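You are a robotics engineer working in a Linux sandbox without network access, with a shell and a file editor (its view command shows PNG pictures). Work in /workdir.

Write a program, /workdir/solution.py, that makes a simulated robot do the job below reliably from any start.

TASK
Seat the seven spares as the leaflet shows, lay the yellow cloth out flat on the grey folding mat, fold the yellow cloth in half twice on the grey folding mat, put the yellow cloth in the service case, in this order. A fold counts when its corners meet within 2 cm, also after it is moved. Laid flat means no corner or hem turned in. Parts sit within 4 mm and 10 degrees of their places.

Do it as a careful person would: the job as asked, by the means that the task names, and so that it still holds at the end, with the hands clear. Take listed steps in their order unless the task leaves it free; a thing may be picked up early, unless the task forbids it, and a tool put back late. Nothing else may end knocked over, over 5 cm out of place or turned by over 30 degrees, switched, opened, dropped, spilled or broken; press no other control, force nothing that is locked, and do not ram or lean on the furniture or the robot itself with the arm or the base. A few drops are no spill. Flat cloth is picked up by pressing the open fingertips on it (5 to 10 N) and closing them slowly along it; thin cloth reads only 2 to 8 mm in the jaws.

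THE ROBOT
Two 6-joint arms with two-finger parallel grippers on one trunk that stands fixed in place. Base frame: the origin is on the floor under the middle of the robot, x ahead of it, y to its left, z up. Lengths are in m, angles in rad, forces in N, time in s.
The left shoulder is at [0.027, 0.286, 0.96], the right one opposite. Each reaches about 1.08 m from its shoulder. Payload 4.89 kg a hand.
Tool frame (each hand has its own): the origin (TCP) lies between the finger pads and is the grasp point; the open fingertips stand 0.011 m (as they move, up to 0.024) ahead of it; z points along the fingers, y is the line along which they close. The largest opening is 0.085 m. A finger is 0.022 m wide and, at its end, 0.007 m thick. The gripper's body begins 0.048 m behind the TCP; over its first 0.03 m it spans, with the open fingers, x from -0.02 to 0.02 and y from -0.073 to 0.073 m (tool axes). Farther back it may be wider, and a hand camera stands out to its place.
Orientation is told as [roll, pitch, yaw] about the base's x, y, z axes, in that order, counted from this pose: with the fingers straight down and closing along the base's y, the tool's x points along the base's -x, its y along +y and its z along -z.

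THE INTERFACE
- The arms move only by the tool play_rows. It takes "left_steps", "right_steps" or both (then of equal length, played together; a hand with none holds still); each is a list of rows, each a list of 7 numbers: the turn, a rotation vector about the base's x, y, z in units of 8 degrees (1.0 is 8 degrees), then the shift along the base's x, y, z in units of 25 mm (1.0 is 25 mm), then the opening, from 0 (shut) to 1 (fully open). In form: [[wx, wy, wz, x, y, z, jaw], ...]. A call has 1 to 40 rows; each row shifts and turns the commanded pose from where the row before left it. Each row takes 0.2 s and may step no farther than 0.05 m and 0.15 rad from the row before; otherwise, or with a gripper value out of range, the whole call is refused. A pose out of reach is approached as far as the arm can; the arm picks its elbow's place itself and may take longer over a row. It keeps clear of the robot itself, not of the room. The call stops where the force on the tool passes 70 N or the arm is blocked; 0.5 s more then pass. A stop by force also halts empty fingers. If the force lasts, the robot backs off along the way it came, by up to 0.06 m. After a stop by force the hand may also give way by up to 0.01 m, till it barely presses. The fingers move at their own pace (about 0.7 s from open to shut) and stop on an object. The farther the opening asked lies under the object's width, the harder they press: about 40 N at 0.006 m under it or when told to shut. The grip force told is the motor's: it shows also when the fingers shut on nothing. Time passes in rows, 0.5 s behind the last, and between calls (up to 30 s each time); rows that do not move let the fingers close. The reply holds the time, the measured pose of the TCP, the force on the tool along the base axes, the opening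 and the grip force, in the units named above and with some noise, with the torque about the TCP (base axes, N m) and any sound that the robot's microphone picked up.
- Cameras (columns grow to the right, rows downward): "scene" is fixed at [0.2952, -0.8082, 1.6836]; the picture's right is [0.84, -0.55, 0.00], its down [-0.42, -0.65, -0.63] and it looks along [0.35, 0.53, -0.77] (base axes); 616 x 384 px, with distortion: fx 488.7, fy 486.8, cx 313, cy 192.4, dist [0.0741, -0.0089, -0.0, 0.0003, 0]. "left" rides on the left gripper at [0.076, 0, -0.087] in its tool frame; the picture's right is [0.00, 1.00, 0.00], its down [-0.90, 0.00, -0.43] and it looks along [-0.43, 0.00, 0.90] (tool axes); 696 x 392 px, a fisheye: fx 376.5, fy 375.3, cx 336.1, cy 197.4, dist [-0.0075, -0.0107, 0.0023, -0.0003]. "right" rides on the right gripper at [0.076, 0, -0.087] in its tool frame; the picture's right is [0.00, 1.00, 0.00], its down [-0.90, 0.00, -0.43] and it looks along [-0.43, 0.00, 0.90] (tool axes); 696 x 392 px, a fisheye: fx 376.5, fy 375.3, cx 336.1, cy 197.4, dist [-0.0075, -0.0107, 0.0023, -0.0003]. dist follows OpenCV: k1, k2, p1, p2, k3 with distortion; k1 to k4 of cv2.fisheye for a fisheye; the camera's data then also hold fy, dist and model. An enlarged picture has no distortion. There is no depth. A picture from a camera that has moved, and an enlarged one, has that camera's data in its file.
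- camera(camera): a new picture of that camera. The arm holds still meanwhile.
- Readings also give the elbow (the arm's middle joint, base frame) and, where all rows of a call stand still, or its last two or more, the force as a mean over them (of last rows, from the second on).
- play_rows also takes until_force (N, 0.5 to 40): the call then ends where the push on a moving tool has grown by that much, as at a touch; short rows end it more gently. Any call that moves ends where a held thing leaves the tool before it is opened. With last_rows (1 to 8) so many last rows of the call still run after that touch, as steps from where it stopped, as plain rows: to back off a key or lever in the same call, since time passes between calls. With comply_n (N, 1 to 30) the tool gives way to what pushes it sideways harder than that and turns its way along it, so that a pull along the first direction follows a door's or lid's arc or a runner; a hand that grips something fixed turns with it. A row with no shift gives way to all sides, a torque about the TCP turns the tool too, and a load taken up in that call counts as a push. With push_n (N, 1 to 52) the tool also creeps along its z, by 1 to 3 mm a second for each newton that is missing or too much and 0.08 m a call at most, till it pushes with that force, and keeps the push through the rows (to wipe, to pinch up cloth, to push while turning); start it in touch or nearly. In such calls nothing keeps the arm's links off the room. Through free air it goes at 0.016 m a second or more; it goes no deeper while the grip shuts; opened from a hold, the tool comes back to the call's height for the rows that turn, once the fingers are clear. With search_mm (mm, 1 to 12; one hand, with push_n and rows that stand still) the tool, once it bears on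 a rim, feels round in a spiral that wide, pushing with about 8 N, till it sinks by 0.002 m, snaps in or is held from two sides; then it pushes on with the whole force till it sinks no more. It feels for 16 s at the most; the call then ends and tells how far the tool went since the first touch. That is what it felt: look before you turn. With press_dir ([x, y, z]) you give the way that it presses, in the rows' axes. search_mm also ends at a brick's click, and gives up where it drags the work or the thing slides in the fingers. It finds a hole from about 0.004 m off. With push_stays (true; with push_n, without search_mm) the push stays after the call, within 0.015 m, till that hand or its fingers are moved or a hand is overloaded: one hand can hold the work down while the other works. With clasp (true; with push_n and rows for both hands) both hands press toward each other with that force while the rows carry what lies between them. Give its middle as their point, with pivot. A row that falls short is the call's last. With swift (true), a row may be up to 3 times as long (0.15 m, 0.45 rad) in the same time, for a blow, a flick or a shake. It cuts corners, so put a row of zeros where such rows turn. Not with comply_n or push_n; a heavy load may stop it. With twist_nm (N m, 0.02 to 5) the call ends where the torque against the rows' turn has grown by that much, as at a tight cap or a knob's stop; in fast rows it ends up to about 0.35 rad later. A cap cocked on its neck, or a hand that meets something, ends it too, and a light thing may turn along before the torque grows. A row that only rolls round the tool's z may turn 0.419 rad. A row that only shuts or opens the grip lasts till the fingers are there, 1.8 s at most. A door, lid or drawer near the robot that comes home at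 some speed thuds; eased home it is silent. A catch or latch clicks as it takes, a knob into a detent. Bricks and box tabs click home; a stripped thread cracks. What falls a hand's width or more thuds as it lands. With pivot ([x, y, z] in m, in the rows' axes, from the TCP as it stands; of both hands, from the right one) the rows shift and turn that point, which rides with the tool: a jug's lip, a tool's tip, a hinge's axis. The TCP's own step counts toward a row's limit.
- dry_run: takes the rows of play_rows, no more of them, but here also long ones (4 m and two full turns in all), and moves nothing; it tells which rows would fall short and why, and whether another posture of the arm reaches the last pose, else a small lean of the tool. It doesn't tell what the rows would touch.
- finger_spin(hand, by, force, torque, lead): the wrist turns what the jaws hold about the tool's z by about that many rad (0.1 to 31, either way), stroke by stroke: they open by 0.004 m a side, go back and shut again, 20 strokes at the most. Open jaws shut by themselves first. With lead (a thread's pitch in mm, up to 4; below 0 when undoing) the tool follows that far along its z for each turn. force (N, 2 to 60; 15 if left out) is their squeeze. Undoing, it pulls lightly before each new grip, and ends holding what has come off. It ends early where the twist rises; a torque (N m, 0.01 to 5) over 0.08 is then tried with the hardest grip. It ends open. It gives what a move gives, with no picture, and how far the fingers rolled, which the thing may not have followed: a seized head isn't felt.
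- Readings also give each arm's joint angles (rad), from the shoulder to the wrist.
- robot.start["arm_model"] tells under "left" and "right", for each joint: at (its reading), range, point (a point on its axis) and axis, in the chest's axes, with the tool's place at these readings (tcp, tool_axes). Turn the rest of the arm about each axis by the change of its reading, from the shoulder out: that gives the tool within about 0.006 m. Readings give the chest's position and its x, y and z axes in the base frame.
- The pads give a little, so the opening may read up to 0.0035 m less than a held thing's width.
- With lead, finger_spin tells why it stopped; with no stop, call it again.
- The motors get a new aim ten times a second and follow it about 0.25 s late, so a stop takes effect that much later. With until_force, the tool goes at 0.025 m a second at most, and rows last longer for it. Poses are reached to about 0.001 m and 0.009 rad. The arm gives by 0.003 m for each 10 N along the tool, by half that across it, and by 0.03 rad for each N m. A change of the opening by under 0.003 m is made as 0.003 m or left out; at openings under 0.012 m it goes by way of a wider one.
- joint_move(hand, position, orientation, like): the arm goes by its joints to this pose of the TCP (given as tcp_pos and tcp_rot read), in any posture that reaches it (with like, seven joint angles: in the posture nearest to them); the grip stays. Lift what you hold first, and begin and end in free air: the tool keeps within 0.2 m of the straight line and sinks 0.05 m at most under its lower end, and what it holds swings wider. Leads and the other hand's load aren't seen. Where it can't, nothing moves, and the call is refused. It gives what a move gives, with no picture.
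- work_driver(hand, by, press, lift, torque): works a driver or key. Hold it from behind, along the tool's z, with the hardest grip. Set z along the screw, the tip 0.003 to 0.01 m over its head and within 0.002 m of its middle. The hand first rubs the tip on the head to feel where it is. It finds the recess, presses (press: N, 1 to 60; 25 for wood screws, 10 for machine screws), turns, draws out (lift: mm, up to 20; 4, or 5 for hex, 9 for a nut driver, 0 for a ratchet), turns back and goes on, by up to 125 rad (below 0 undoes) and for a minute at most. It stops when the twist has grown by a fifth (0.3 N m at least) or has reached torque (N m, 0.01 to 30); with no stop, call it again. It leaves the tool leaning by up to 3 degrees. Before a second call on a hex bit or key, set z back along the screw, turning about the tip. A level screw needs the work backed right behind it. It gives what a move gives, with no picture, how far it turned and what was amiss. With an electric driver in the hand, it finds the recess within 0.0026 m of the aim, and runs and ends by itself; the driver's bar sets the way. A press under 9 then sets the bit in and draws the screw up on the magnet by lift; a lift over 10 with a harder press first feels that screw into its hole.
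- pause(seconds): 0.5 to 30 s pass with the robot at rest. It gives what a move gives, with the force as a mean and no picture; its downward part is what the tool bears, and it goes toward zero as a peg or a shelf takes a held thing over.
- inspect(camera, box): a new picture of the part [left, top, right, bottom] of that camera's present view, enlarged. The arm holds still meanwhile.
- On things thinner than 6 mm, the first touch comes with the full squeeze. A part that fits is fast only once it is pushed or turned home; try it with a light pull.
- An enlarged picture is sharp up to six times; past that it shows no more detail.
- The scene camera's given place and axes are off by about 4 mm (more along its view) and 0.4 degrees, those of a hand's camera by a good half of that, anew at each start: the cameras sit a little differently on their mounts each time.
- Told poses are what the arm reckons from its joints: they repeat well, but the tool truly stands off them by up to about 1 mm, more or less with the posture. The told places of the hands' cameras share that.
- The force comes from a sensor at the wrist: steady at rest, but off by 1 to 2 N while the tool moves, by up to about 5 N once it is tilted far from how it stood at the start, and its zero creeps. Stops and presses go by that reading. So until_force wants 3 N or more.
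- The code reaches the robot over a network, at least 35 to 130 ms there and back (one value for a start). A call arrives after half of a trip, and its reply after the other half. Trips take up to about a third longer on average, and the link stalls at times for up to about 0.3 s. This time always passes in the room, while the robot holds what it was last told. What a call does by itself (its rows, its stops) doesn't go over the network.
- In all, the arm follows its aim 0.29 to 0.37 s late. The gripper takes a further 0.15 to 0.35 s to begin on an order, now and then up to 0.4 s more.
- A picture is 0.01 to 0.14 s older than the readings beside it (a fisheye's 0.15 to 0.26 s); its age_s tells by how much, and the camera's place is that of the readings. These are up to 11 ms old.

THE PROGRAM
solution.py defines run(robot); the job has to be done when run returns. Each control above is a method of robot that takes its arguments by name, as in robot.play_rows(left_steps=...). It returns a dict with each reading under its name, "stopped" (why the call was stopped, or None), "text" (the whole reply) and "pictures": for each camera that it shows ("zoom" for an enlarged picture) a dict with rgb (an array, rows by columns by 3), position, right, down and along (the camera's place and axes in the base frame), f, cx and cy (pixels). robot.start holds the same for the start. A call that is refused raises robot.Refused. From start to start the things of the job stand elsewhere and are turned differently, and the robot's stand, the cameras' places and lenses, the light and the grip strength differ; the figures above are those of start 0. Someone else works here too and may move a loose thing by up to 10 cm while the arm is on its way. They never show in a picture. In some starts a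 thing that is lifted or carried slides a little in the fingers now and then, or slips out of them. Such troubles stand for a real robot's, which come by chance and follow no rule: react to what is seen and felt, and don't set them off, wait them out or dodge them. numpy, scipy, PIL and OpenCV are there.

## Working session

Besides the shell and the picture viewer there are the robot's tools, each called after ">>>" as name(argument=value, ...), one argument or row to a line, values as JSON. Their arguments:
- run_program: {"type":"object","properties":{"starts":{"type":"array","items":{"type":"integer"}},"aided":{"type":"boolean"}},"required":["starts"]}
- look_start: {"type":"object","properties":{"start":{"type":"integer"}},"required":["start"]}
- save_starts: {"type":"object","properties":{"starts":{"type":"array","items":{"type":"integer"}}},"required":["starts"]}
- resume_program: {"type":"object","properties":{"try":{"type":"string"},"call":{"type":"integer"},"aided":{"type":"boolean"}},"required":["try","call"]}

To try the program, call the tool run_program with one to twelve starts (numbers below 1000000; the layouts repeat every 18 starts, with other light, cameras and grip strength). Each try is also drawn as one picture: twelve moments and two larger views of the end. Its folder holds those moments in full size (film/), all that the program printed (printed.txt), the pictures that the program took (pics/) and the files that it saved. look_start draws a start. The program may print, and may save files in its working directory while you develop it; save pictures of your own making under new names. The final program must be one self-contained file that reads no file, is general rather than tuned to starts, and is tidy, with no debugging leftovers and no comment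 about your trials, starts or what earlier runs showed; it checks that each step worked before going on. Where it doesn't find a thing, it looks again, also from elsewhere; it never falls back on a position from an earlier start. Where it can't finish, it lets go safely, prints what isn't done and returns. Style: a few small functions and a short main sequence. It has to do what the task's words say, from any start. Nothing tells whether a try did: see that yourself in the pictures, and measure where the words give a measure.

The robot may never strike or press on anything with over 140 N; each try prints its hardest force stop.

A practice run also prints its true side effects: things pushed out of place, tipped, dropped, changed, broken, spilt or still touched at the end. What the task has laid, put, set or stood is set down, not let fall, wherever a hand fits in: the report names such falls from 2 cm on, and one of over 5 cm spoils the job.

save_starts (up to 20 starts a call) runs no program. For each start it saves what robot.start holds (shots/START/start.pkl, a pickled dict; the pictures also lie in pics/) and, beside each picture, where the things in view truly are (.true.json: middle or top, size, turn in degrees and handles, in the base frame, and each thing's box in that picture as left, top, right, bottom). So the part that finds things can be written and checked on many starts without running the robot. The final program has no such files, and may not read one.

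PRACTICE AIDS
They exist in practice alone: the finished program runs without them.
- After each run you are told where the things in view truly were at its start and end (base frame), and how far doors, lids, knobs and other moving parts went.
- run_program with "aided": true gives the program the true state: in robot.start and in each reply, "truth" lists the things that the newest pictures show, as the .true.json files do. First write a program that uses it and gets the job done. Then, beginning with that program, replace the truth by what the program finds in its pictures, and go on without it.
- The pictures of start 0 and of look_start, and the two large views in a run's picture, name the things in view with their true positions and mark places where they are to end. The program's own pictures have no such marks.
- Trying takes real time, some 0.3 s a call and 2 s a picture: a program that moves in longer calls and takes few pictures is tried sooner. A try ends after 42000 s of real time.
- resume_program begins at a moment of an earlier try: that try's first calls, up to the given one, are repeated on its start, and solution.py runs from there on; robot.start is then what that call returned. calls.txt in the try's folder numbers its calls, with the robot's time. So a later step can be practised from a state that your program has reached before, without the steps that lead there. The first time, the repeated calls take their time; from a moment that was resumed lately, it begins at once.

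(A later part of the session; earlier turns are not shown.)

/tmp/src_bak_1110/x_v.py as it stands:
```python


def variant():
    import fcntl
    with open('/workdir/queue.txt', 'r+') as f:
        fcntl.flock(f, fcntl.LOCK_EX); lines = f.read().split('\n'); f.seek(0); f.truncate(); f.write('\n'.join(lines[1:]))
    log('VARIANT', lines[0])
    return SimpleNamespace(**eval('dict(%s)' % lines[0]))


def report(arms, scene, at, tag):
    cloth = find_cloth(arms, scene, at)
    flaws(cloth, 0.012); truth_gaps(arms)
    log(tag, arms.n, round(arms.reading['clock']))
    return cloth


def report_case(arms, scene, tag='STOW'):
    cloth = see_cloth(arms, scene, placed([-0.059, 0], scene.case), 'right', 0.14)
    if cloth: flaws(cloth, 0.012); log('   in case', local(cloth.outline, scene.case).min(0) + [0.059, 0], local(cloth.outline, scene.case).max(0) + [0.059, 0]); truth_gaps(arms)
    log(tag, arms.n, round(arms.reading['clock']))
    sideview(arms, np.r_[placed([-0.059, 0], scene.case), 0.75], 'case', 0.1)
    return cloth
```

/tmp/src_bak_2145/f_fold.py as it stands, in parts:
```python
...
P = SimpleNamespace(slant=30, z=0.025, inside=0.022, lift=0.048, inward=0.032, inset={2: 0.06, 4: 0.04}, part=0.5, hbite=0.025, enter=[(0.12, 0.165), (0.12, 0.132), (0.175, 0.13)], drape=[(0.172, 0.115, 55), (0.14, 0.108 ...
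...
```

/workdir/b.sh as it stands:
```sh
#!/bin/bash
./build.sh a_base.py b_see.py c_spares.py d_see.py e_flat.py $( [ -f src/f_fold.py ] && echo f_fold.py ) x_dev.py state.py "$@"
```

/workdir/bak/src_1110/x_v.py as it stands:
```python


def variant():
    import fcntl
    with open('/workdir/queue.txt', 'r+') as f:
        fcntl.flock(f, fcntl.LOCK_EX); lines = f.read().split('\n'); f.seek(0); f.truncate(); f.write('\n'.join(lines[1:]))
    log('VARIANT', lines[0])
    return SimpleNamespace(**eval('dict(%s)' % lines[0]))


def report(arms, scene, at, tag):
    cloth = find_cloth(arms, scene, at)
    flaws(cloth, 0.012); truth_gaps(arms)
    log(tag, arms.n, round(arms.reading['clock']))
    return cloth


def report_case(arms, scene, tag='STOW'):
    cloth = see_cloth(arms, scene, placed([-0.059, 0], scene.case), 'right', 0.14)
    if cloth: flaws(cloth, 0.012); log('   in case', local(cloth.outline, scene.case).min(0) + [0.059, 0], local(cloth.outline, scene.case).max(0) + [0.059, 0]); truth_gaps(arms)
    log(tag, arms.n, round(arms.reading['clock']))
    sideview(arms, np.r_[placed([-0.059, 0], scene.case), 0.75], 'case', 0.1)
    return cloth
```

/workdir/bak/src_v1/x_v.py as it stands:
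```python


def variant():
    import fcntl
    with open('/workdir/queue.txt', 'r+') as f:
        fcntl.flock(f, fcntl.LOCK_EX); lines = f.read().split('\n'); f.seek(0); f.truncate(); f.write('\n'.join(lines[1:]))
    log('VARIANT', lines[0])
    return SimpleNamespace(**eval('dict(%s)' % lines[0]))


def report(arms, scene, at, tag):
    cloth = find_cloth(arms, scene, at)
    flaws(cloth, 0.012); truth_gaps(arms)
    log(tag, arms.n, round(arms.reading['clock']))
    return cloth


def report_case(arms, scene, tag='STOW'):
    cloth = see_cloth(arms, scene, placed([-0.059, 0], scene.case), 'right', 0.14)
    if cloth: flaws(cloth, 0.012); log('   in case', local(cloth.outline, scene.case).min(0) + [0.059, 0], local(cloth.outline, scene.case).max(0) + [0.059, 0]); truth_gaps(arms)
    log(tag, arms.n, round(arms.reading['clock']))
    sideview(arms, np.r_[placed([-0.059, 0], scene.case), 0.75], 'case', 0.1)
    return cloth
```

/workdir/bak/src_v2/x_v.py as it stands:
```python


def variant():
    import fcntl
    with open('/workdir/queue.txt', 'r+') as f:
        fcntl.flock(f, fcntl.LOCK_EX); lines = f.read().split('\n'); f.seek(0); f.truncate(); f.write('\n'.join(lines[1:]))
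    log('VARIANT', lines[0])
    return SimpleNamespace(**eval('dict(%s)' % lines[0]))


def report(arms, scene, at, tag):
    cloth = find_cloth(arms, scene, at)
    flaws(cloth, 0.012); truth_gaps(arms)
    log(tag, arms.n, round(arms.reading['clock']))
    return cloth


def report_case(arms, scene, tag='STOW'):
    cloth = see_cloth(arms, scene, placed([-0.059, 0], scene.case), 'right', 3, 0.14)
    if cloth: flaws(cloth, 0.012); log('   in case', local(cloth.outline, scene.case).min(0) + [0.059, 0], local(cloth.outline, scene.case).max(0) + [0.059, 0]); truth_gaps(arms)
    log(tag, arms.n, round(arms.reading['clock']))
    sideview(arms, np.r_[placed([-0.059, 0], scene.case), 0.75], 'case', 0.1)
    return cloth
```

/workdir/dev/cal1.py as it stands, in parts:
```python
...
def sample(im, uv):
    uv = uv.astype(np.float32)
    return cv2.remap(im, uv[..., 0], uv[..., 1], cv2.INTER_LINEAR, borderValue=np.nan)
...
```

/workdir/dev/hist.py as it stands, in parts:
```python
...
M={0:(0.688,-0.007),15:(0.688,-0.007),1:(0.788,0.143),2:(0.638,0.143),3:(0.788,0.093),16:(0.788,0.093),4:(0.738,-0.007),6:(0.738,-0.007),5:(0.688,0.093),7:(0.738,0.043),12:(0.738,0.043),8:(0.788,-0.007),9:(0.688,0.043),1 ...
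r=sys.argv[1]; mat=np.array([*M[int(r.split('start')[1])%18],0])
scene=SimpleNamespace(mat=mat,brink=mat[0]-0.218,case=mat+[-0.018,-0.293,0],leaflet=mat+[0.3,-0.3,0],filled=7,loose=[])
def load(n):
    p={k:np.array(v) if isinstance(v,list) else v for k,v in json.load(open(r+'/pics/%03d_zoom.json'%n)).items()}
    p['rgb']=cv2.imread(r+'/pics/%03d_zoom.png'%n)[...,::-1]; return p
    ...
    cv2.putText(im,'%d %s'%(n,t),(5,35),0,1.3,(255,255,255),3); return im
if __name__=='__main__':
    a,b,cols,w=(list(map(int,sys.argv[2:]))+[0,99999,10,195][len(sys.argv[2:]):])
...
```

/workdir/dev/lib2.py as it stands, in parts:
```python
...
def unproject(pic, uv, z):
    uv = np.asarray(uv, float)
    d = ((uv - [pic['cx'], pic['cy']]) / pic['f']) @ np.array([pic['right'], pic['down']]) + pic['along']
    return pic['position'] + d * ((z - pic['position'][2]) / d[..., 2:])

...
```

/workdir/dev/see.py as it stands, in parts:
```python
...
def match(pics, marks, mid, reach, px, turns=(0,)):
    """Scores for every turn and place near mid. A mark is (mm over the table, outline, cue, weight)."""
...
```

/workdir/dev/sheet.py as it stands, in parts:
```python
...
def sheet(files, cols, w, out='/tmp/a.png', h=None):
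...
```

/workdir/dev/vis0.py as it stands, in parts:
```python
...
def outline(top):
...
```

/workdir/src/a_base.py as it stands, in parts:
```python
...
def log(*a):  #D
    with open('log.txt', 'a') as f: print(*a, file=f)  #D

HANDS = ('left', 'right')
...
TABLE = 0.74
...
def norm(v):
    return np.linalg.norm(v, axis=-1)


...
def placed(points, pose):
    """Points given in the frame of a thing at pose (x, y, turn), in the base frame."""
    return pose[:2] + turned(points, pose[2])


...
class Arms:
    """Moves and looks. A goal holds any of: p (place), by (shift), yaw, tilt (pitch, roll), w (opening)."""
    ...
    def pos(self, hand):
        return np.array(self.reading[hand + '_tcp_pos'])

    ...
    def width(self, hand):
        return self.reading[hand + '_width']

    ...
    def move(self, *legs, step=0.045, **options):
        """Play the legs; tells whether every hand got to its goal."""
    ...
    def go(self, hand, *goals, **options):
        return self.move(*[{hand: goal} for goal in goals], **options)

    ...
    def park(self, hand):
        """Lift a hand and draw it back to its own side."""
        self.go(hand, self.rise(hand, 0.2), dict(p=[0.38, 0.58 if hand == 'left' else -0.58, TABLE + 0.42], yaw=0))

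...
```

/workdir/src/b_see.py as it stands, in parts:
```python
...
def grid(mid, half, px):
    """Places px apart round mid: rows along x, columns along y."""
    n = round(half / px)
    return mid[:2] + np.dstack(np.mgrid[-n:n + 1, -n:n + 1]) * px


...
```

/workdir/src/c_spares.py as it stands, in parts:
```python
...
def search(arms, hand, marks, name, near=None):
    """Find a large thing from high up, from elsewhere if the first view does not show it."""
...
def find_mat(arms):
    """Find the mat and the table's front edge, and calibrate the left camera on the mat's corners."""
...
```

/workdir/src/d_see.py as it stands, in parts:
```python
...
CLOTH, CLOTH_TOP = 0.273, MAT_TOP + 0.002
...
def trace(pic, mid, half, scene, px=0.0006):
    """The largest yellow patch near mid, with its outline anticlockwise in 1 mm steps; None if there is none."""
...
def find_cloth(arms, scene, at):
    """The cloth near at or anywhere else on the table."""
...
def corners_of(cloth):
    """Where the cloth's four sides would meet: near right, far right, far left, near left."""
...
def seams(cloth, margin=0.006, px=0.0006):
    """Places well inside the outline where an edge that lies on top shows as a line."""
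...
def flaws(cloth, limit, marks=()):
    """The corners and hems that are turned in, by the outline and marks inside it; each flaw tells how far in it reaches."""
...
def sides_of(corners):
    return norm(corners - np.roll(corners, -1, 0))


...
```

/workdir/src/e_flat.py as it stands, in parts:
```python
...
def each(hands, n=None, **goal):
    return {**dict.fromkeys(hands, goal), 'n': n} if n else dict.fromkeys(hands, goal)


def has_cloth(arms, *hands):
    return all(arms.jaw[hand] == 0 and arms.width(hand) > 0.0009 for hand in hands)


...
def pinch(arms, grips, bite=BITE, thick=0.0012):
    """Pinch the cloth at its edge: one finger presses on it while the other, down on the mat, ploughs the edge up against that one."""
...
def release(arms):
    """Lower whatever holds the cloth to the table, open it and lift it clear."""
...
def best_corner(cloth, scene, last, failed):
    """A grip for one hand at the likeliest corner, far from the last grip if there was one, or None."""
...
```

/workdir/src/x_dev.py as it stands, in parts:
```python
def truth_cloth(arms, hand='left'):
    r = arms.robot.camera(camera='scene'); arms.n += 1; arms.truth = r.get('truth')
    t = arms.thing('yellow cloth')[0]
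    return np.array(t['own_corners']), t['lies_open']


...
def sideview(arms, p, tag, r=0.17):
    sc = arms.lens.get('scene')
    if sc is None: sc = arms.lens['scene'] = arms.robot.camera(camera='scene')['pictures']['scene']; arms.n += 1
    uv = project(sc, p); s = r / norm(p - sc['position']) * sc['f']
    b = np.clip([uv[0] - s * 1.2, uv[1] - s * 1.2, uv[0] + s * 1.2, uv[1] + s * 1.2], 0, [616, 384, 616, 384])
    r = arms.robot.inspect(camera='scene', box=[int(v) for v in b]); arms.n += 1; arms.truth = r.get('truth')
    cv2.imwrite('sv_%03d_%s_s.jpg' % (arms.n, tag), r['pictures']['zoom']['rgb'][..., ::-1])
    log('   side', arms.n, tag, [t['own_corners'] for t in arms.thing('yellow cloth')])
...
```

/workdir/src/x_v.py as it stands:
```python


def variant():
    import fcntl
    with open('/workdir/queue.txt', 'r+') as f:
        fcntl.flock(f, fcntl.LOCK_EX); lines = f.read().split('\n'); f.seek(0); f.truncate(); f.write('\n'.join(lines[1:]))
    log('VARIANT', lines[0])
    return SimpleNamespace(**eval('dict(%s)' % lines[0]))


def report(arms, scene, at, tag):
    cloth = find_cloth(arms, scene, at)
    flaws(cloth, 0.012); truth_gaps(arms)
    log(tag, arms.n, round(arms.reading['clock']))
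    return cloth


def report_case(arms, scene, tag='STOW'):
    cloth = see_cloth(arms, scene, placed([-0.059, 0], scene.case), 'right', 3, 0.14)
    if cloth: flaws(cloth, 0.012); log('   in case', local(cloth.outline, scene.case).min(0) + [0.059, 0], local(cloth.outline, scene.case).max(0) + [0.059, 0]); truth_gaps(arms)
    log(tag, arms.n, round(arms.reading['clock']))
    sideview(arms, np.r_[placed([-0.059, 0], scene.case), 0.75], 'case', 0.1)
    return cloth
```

View /tmp/b.png

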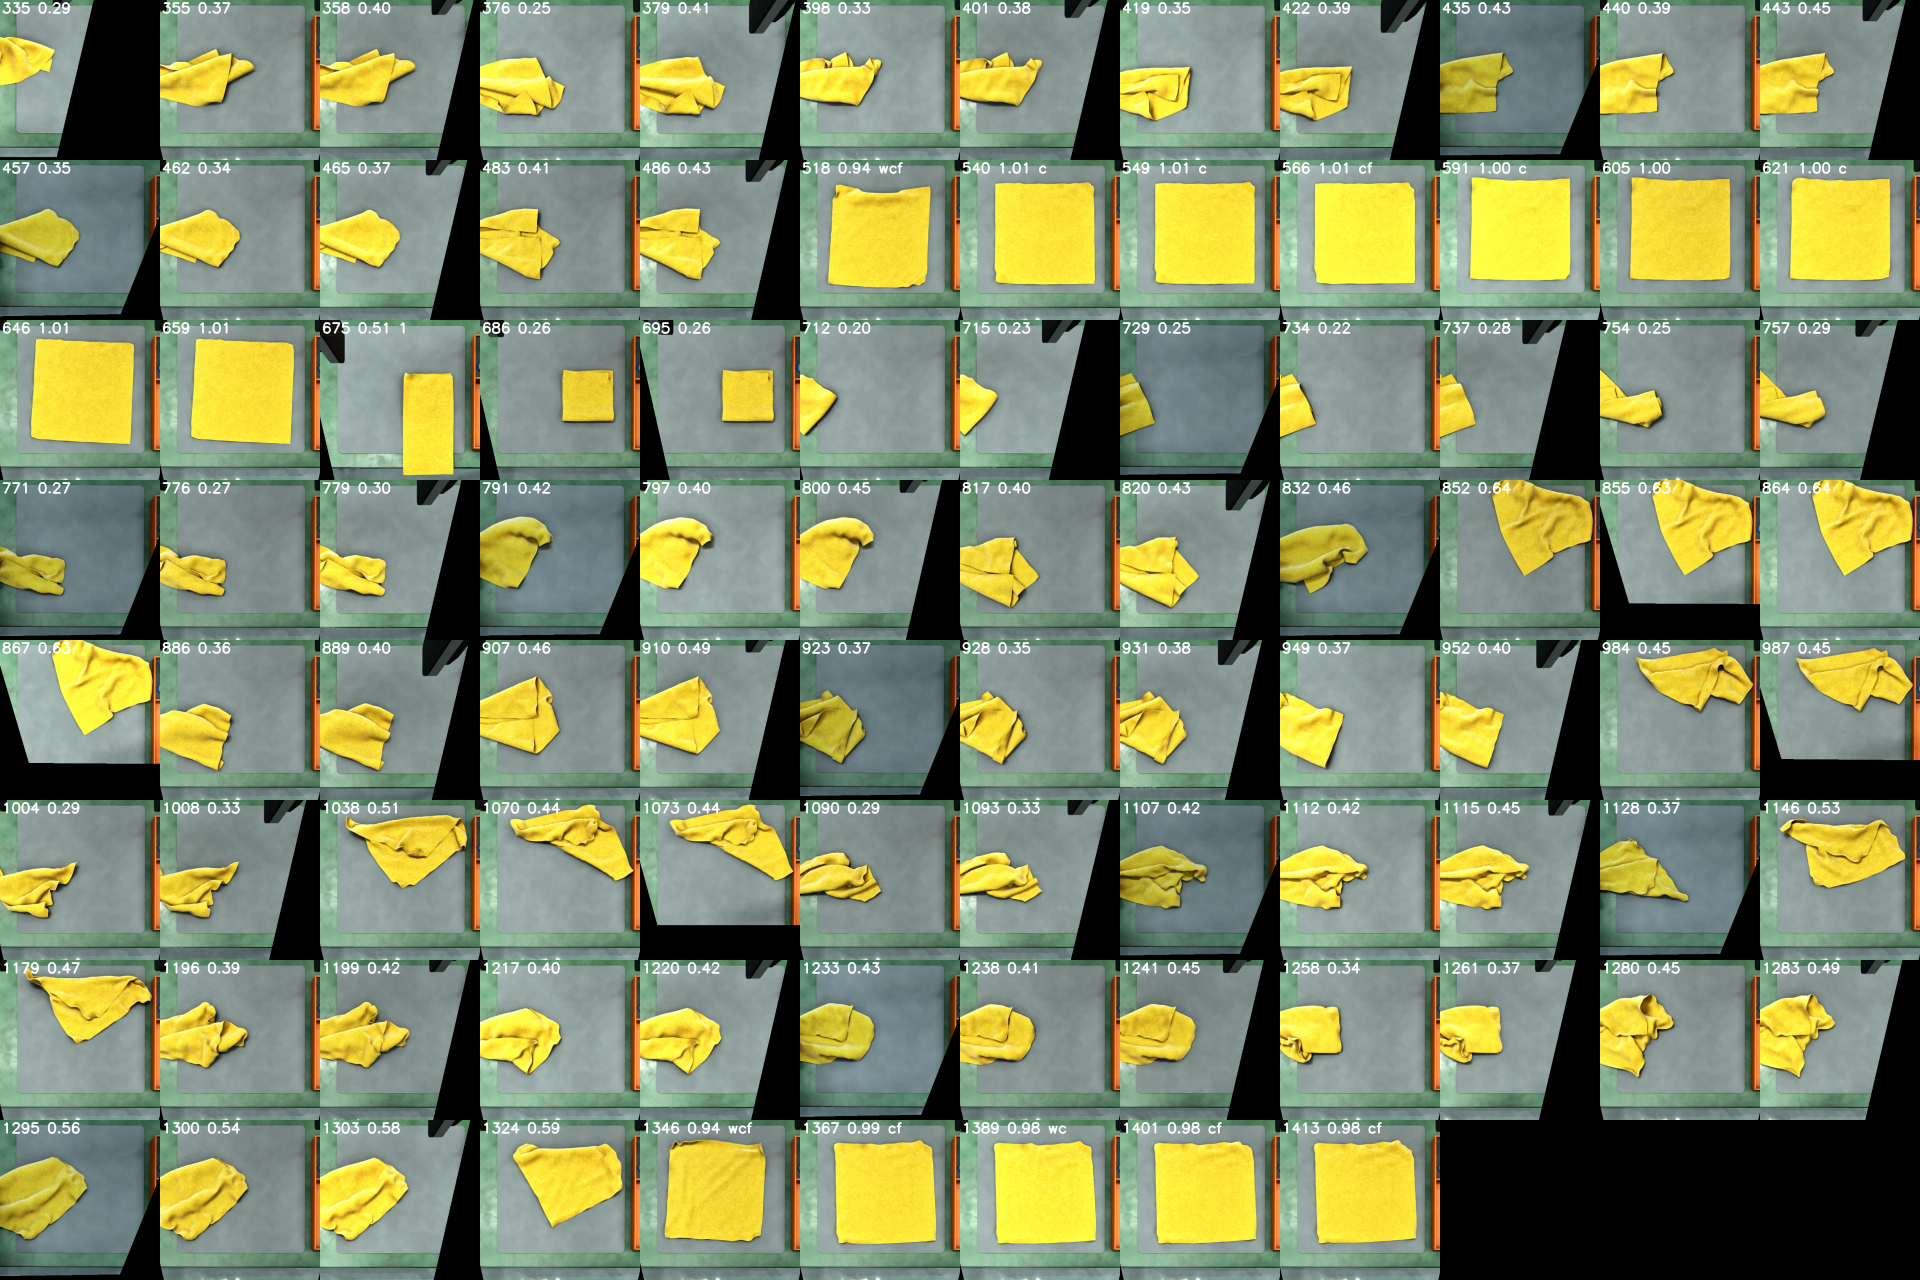

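View /tmp/a.png

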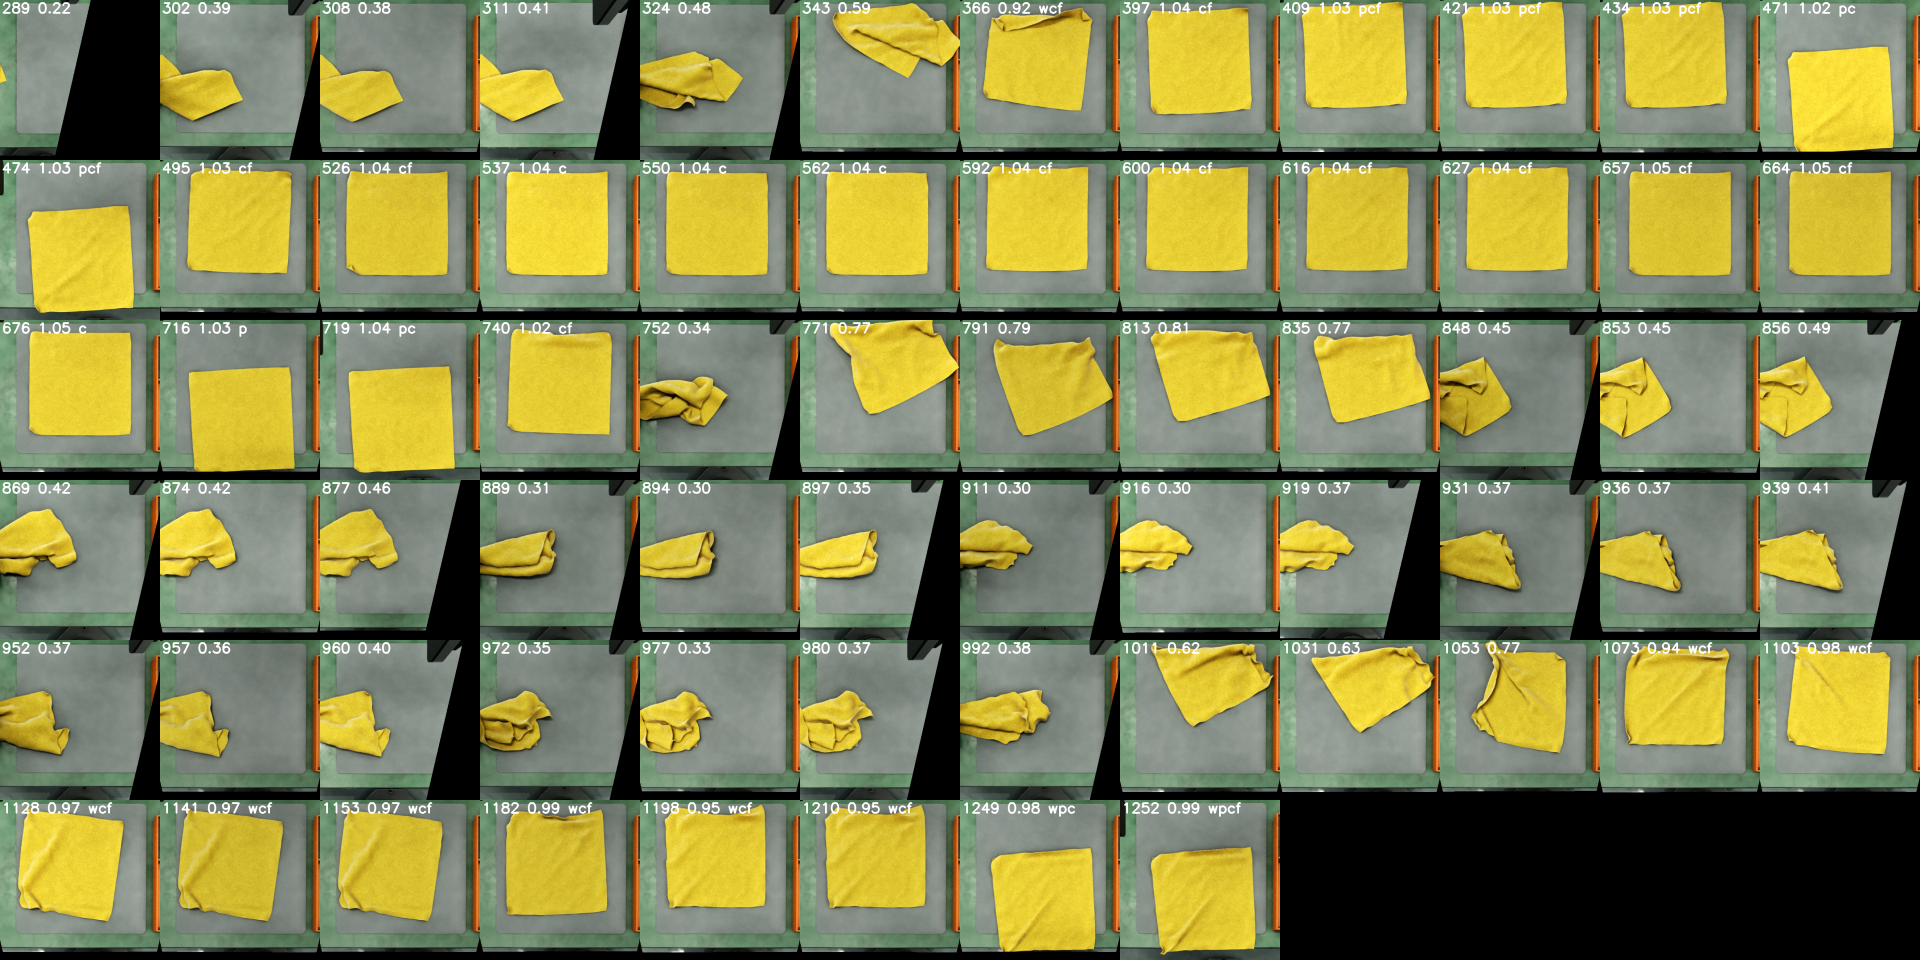

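```bash
cd /workdir; cat > dev/zoom.py <<'E'
"""zoom.py cols w RUN:n[:corner] ..."""
import sys
A=sys.argv[1:]; sys.argv=['',"runs/"+A[2].split(':')[0]]
exec(open('dev/hist.py').read().split("if __name__")[0])
ims=[]
for a in A[2:]:
    a=a.split(':'); r='runs/'+a[0]; mat=np.array([*M[int(r.split('start')[1])%18],0]); scene.mat=mat; scene.case=mat+[-0.018,-0.293,0]; scene.leaflet=mat+[0.3,-0.3,0]
    p=load(int(a[1])); mid=unproject(p,np.array(p['rgb'].shape[1::-1])/2,CLOTH_TOP)[:2]; c=trace(p,mid,0.28,scene)
    if len(a)>2 and a[2]=='r': im=p['rgb'][::-1,::-1,::-1].copy(); im=cv2.resize(im,(500,500))
    else:
        at,h=(corners_of(c)[int(a[2])],0.045) if len(a)>2 else (c.outline.mean(0),0.1)
        im=np.nan_to_num(sample(p,grid(at,h,h/250),CLOTH_TOP)).astype(np.uint8)[::-1,::-1,::-1].copy()
        if len(a)==2: m=seams(c,0.012); print(a,c.area,(sides_of(corners_of(c))*1000).round(),len(m),(norm(m-corners_of(c)[1])<0.06).sum())
        else: print(a,[(round(t.flaw,1),round(norm(t.at-at)*1000)) for t in c.tips if norm(t.at-at)<0.03],[round(t.flaw*1000) for t in flaws(c,0.012)])
    cv2.putText(im,':'.join(a)[4:],(5,25),0,0.8,(255,255,255),2); ims.append(im)
sheet(ims,int(A[0]),int(A[1]))
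E
ls runs/153_start211/pics | grep -E "^(7[4-9].|38.|39.)_.*png" | tr '\n' ' '; ls runs/153_start214/pics | grep -E "^(6[7-9].)_.*png" | tr '\n' ' '
python3 dev/zoom.py 5 380 153_start211:{747,759,780,790} 153_start214:{686,695} 153_start211:387:0 153_start233:{397:3,434:3,495:1,526:3,537:3,562:3,592:3,627:3,657:3,676:3,676:0,676:1,676:2}
```

```text
387_zoom.png 396_zoom.png 399_zoom.png 747_zoom.png 751_zoom.png 759_zoom.png 763_zoom.png 766_zoom.png 769_zoom.png 780_zoom.png 783_zoom.png 790_zoom.png 793_zoom.png 796_zoom.png 675_zoom.png 686_zoom.png 690_zoom.png 695_zoom.png 698_zoom.png ['153_start211', '747'] 0.27277571886629015 [150. 147. 135. 141.] 197 111
['153_start211', '759'] 0.2724325825491778 [147. 150. 136. 140.] 63 63
['153_start211', '780'] 0.23498918502918742 [119. 153. 149. 125.] 95 59
['153_start211', '790'] 0.24210109683652084 [114. 158. 151. 133.] 291 0
['153_start214', '686'] 0.2596022090698419 [140. 139. 138. 139.] 196 196
['153_start214', '695'] 0.25906187152302257 [140. 139. 138. 138.] 270 270
['153_start211', '387', '0'] [(np.float64(4.6), 13)] [23]
['153_start233', '397', '3'] [(np.float64(3.4), 14)] [26, 26]
['153_start233', '434', '3'] [(np.float64(3.3), 13)] [27, 23]
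['153_start233', '495', '1'] [(np.float64(2.3), 4)] [33, 19]
['153_start233', '526', '3'] [(np.float64(2.4), 20)] [39, 25]
['153_start233', '537', '3'] [(np.float64(2.7), 12)] [21]
['153_start233', '562', '3'] [(np.float64(4.4), 17)] [24]
['153_start233', '592', '3'] [(np.float64(1.4), 8)] [27]
['153_start233', '627', '3'] [(np.float64(1.4), 7)] [28]
['153_start233', '657', '3'] [(np.float64(4.1), 20)] [28]
['153_start233', '676', '3'] [(np.float64(4.0), 20)] [25]
['153_start233', '676', '0'] [(np.float64(0.8), 6)] [25]
['153_start233', '676', '1'] [(np.float64(0.5), 4)] [25]
['153_start233', '676', '2'] [(np.float64(1.1), 10)] [25]
```

View /tmp/a.png

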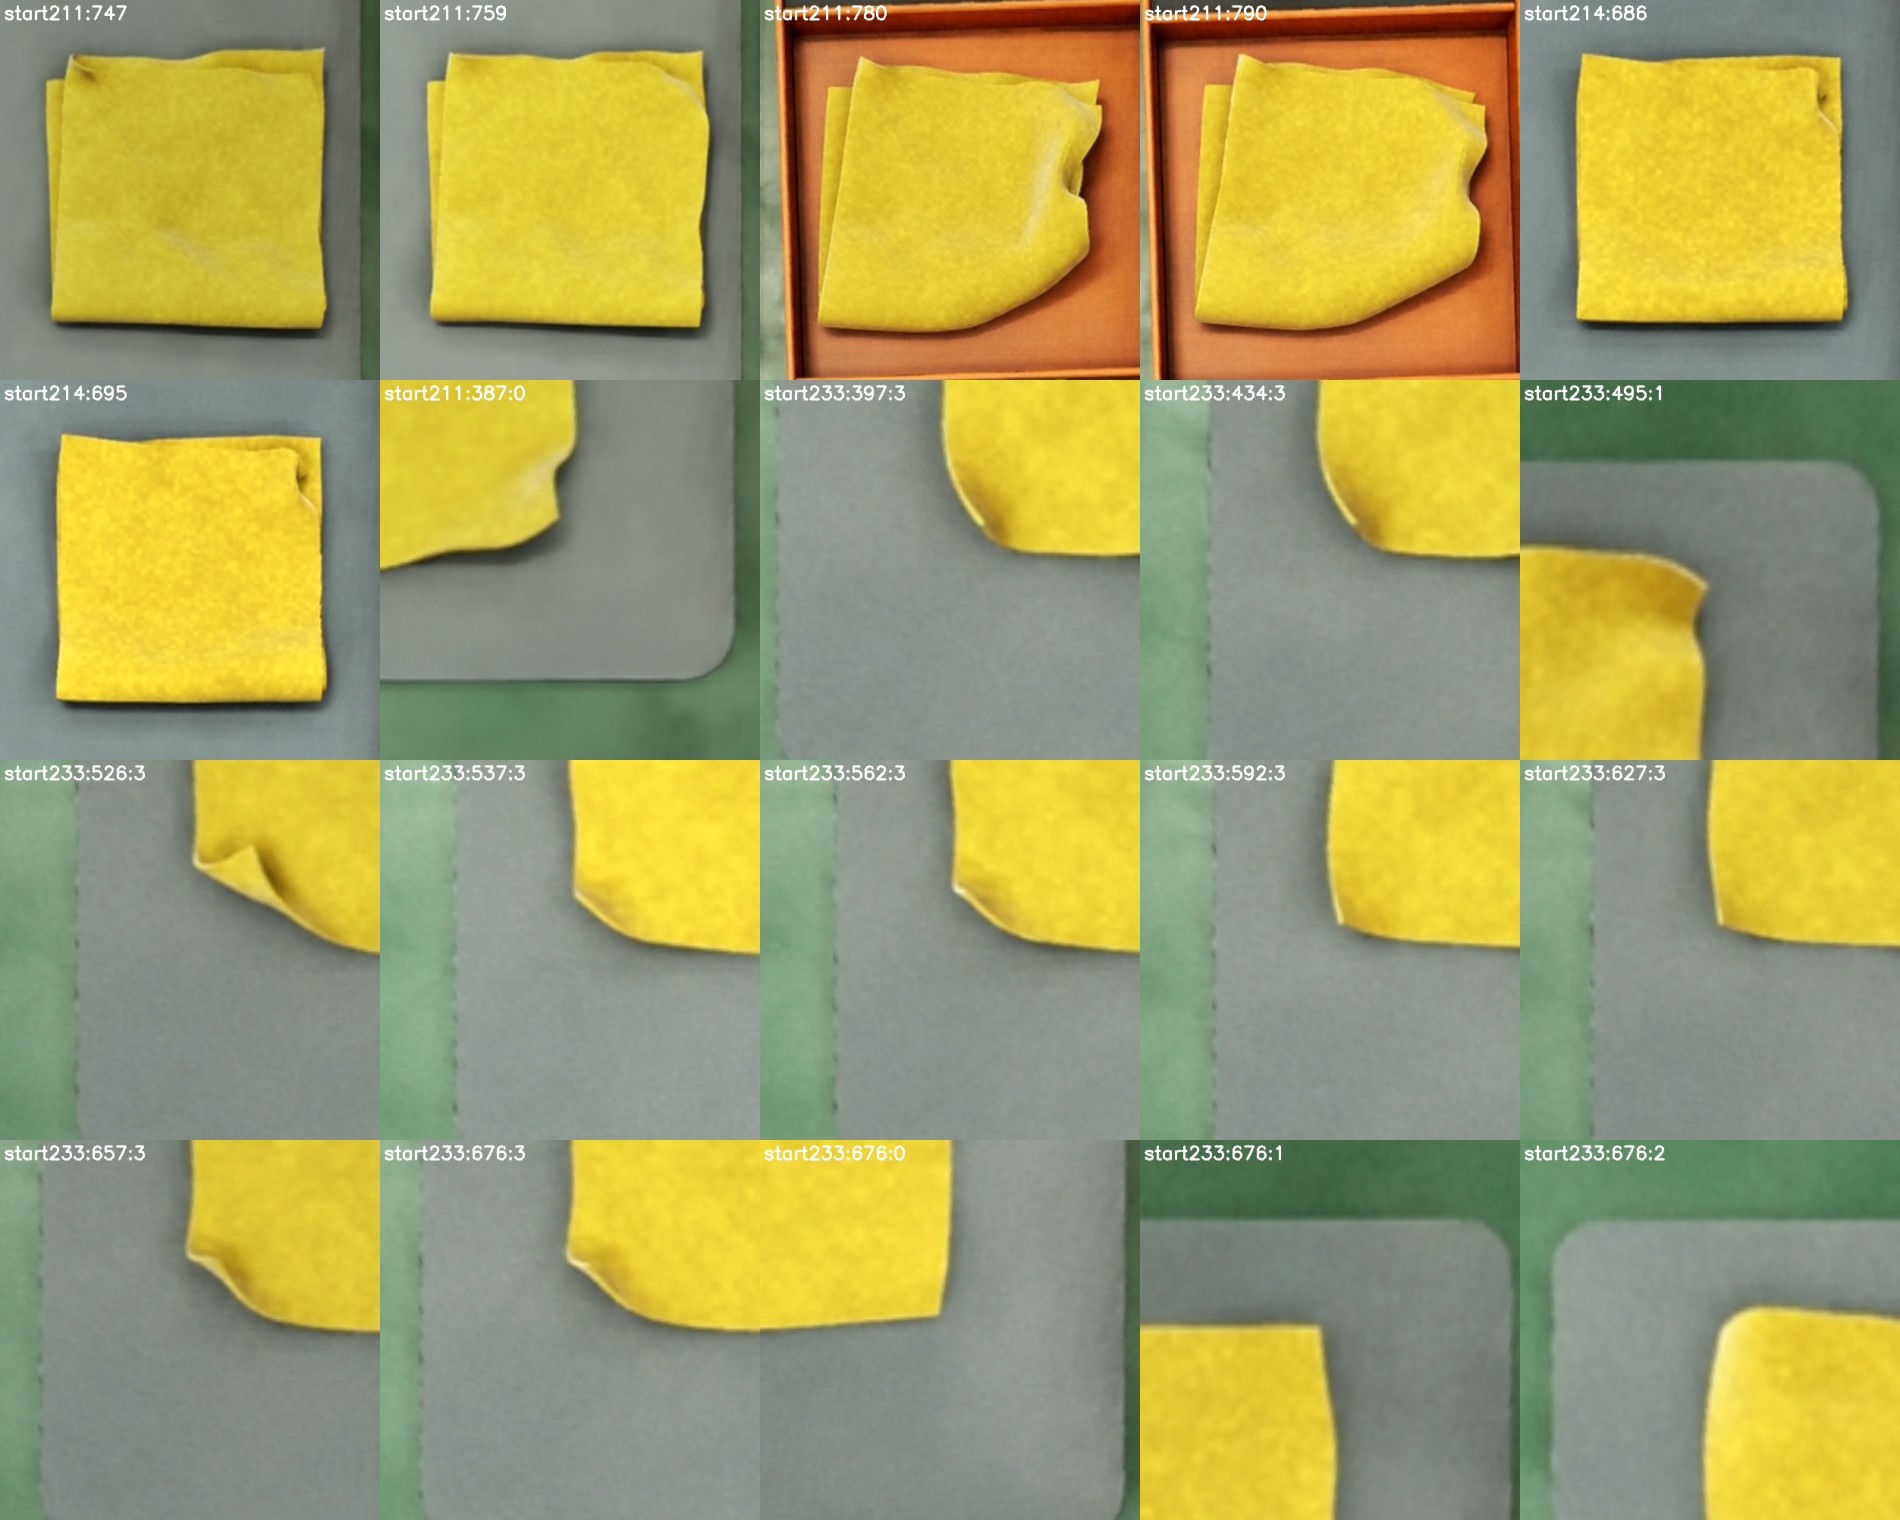

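```bash
cd /workdir; grep -l "swift" src/*.py; grep -n "swift" src/x_*.py src/m_*.py | cut -c1-220 | head; cat > dev/trails.py <<'E'
import glob,re,pickle,numpy as np,os,sys
from collections import Counter
norm=lambda v:np.linalg.norm(v,axis=-1)
R=[]
for f in sorted(glob.glob('runs/*/log.txt')):
    if not int(sys.argv[1])<=int(f[5:8])<=int(sys.argv[2]): continue
    L=[l for l in open(f).read().split('\n')]
    for i,l in enumerate(L):
        m=re.search(r' trailed +(\w+) +p=\[(.*?)\] a=\[(.*?)\] w=(\S+)',l)
        if not m: continue
        p=np.array(m[2].split(),float); w=float(m[4])
        nxt=[]
        for x in L[i+1:]:
            if ' trailed ' in x: break
            nxt.append(x)
        cl=[re.match(r'   cloth (\d+) (\w+) area (\S+) (\S+) (\[.*\])',x) for x in nxt]; cl=[c for c in cl if c]
        if not cl or p[2]>0.8: continue
        C=np.array(eval(cl[0][5])); d=norm(C[:,:2]-p[:2]); k=d.argmin(); d=np.roll(d,-k)
        nb=[x for x in nxt if x.startswith('   neighbour')]
        res=None; cost=None; dn=None
        if nb:
            cost=float(nb[0].split()[-1]); at=np.array(eval(re.search(r'at=array\((.*?)\)',nb[0])[1])); dd=np.roll(norm(C[:,:2]-at),-k); dn=(int(dd.argmin()),round(dd.min()*1000))
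            j=nxt.index(nb[0]); seq=[x for x in nxt[j:] if ' laid ' in x or x.startswith('   cloth')]
            if seq and ' laid ' in seq[0]: res=[float(x.split()[4]) for x in seq if x.startswith('   cloth')][:4]
        R.append((f[5:-8],cl[0][1],m[1][0],w,(d*1000).round().astype(int).tolist(),cost and round(cost,1),dn,res))
pickle.dump(R,open('/tmp/R.pkl','wb'))
def cls(r):
    return ('lost' if r[3]<0.0009 else 'not corner' if r[4][0]>35 else 'corner, opposite far' if r[4][2]>320 else 'corner, opposite short', 'none' if r[5] is None else 'awkward' if r[5]>=4 else 'missed' if r[7] is None else 'open' if max(r[7]+[0])>0.85 else 'poor')
for k,v in sorted(Counter(map(cls,R)).items()): print(k,v)
if len(sys.argv)>3:
    for r in R: print(*r)
E
python3 dev/trails.py 125 152
```

```text
('corner, opposite far', 'missed') 1
('corner, opposite far', 'open') 42
('corner, opposite far', 'poor') 15
('corner, opposite short', 'awkward') 1
('corner, opposite short', 'missed') 1
('corner, opposite short', 'none') 113
('corner, opposite short', 'open') 32
('corner, opposite short', 'poor') 9
('not corner', 'awkward') 1
('not corner', 'none') 63
('not corner', 'open') 2
('not corner', 'poor') 7
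```

```bash
cd /workdir; cat > src/m_s1.py <<'E'


def hung(arms, hand, tag, pic=False):
    C, _ = truth_cloth(arms); d = norm(C - arms.pos(hand)); d = np.roll(d, -d.argmin())
    log('HUNG', tag, arms.n, (d * 1000).round().astype(int).tolist(), 'w %.4f' % arms.width(hand), arms.pos(hand))
    if pic: sideview(arms, arms.pos(hand) - [0, 0, 0.2], tag, 0.17)


def run(robot):
    arms = Arms(robot)
    try:
        vars(P).update(vars(variant()))
        arms.move({hand: dict(by=[0, 0, TABLE + 0.46 - arms.pos(hand)[2]]) for hand in HANDS})
        arms.park('right')
        mat, brink = find_mat(arms)
        scene = SimpleNamespace(mat=mat, brink=brink, case=mat + [-0.018, -0.293, 0], leaflet=mat + [0.27, -0.3, 0], loose=[], filled=7)
        at, last, failed = placed([0, 0.28], mat), [], []
        while arms.reading['clock'] < 250:
            cloth = find_cloth(arms, scene, at); at = placed([-0.03, 0.15], mat)
            grips = best_corner(cloth, scene, last, failed)
            if not grips or 'right' in grips: break
            if not pinch(arms, grips):
                failed += [grips['left'][0].at]; release(arms); continue
            hand = 'left'
            to = lambda y, z, x=-0.03: dict(p=[mat[0] + x, mat[1] + y, TABLE + z], yaw=0)
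            here = arms.pos(hand)
            arms.go(hand, dict(p=[*(here[:2] + to(0, 0, -0.08)['p'][:2]) / 2, TABLE + 0.36]), to(0, 0.44, -0.08), step=0.04)
            hung(arms, hand, 'before', True)
            a = np.array(P.a)
            arms.move(*[each([hand], 1, by=k * a) for k in P.pat * P.n], swift=True)
            hung(arms, hand, 'shaken', True)
            arms.go(hand, to(-0.17, 0.43), step=0.04)
            if has_cloth(arms, hand):
                arms.go(hand, to(-0.05, 0.36), to(0.22, 0.08), to(0.28, 0.035), step=0.035)
            hung(arms, hand, 'trailed')
            last, failed = [arms.pos(hand)[:2]], []
            release(arms)
    except Unfinished as e:
        print('not done:', e); log('not done', e)
    except Exception:
        import traceback; log(traceback.format_exc()); print('BUG')
E
./b.sh x_v.py m_s1.py; python3 - <<'E'
V=['a=(0,0,0.12),pat=[1,0,-1,0],n=3','a=(0,0,0.14),pat=[1,-1],n=5','a=(0,0.12,0),pat=[1,0,-1,0],n=3','a=(0,0.14,0),pat=[1,-1],n=5']
open('/workdir/queue.txt','w').write('\n'.join(V*2))
E
```

```text
1840 solution.py
```

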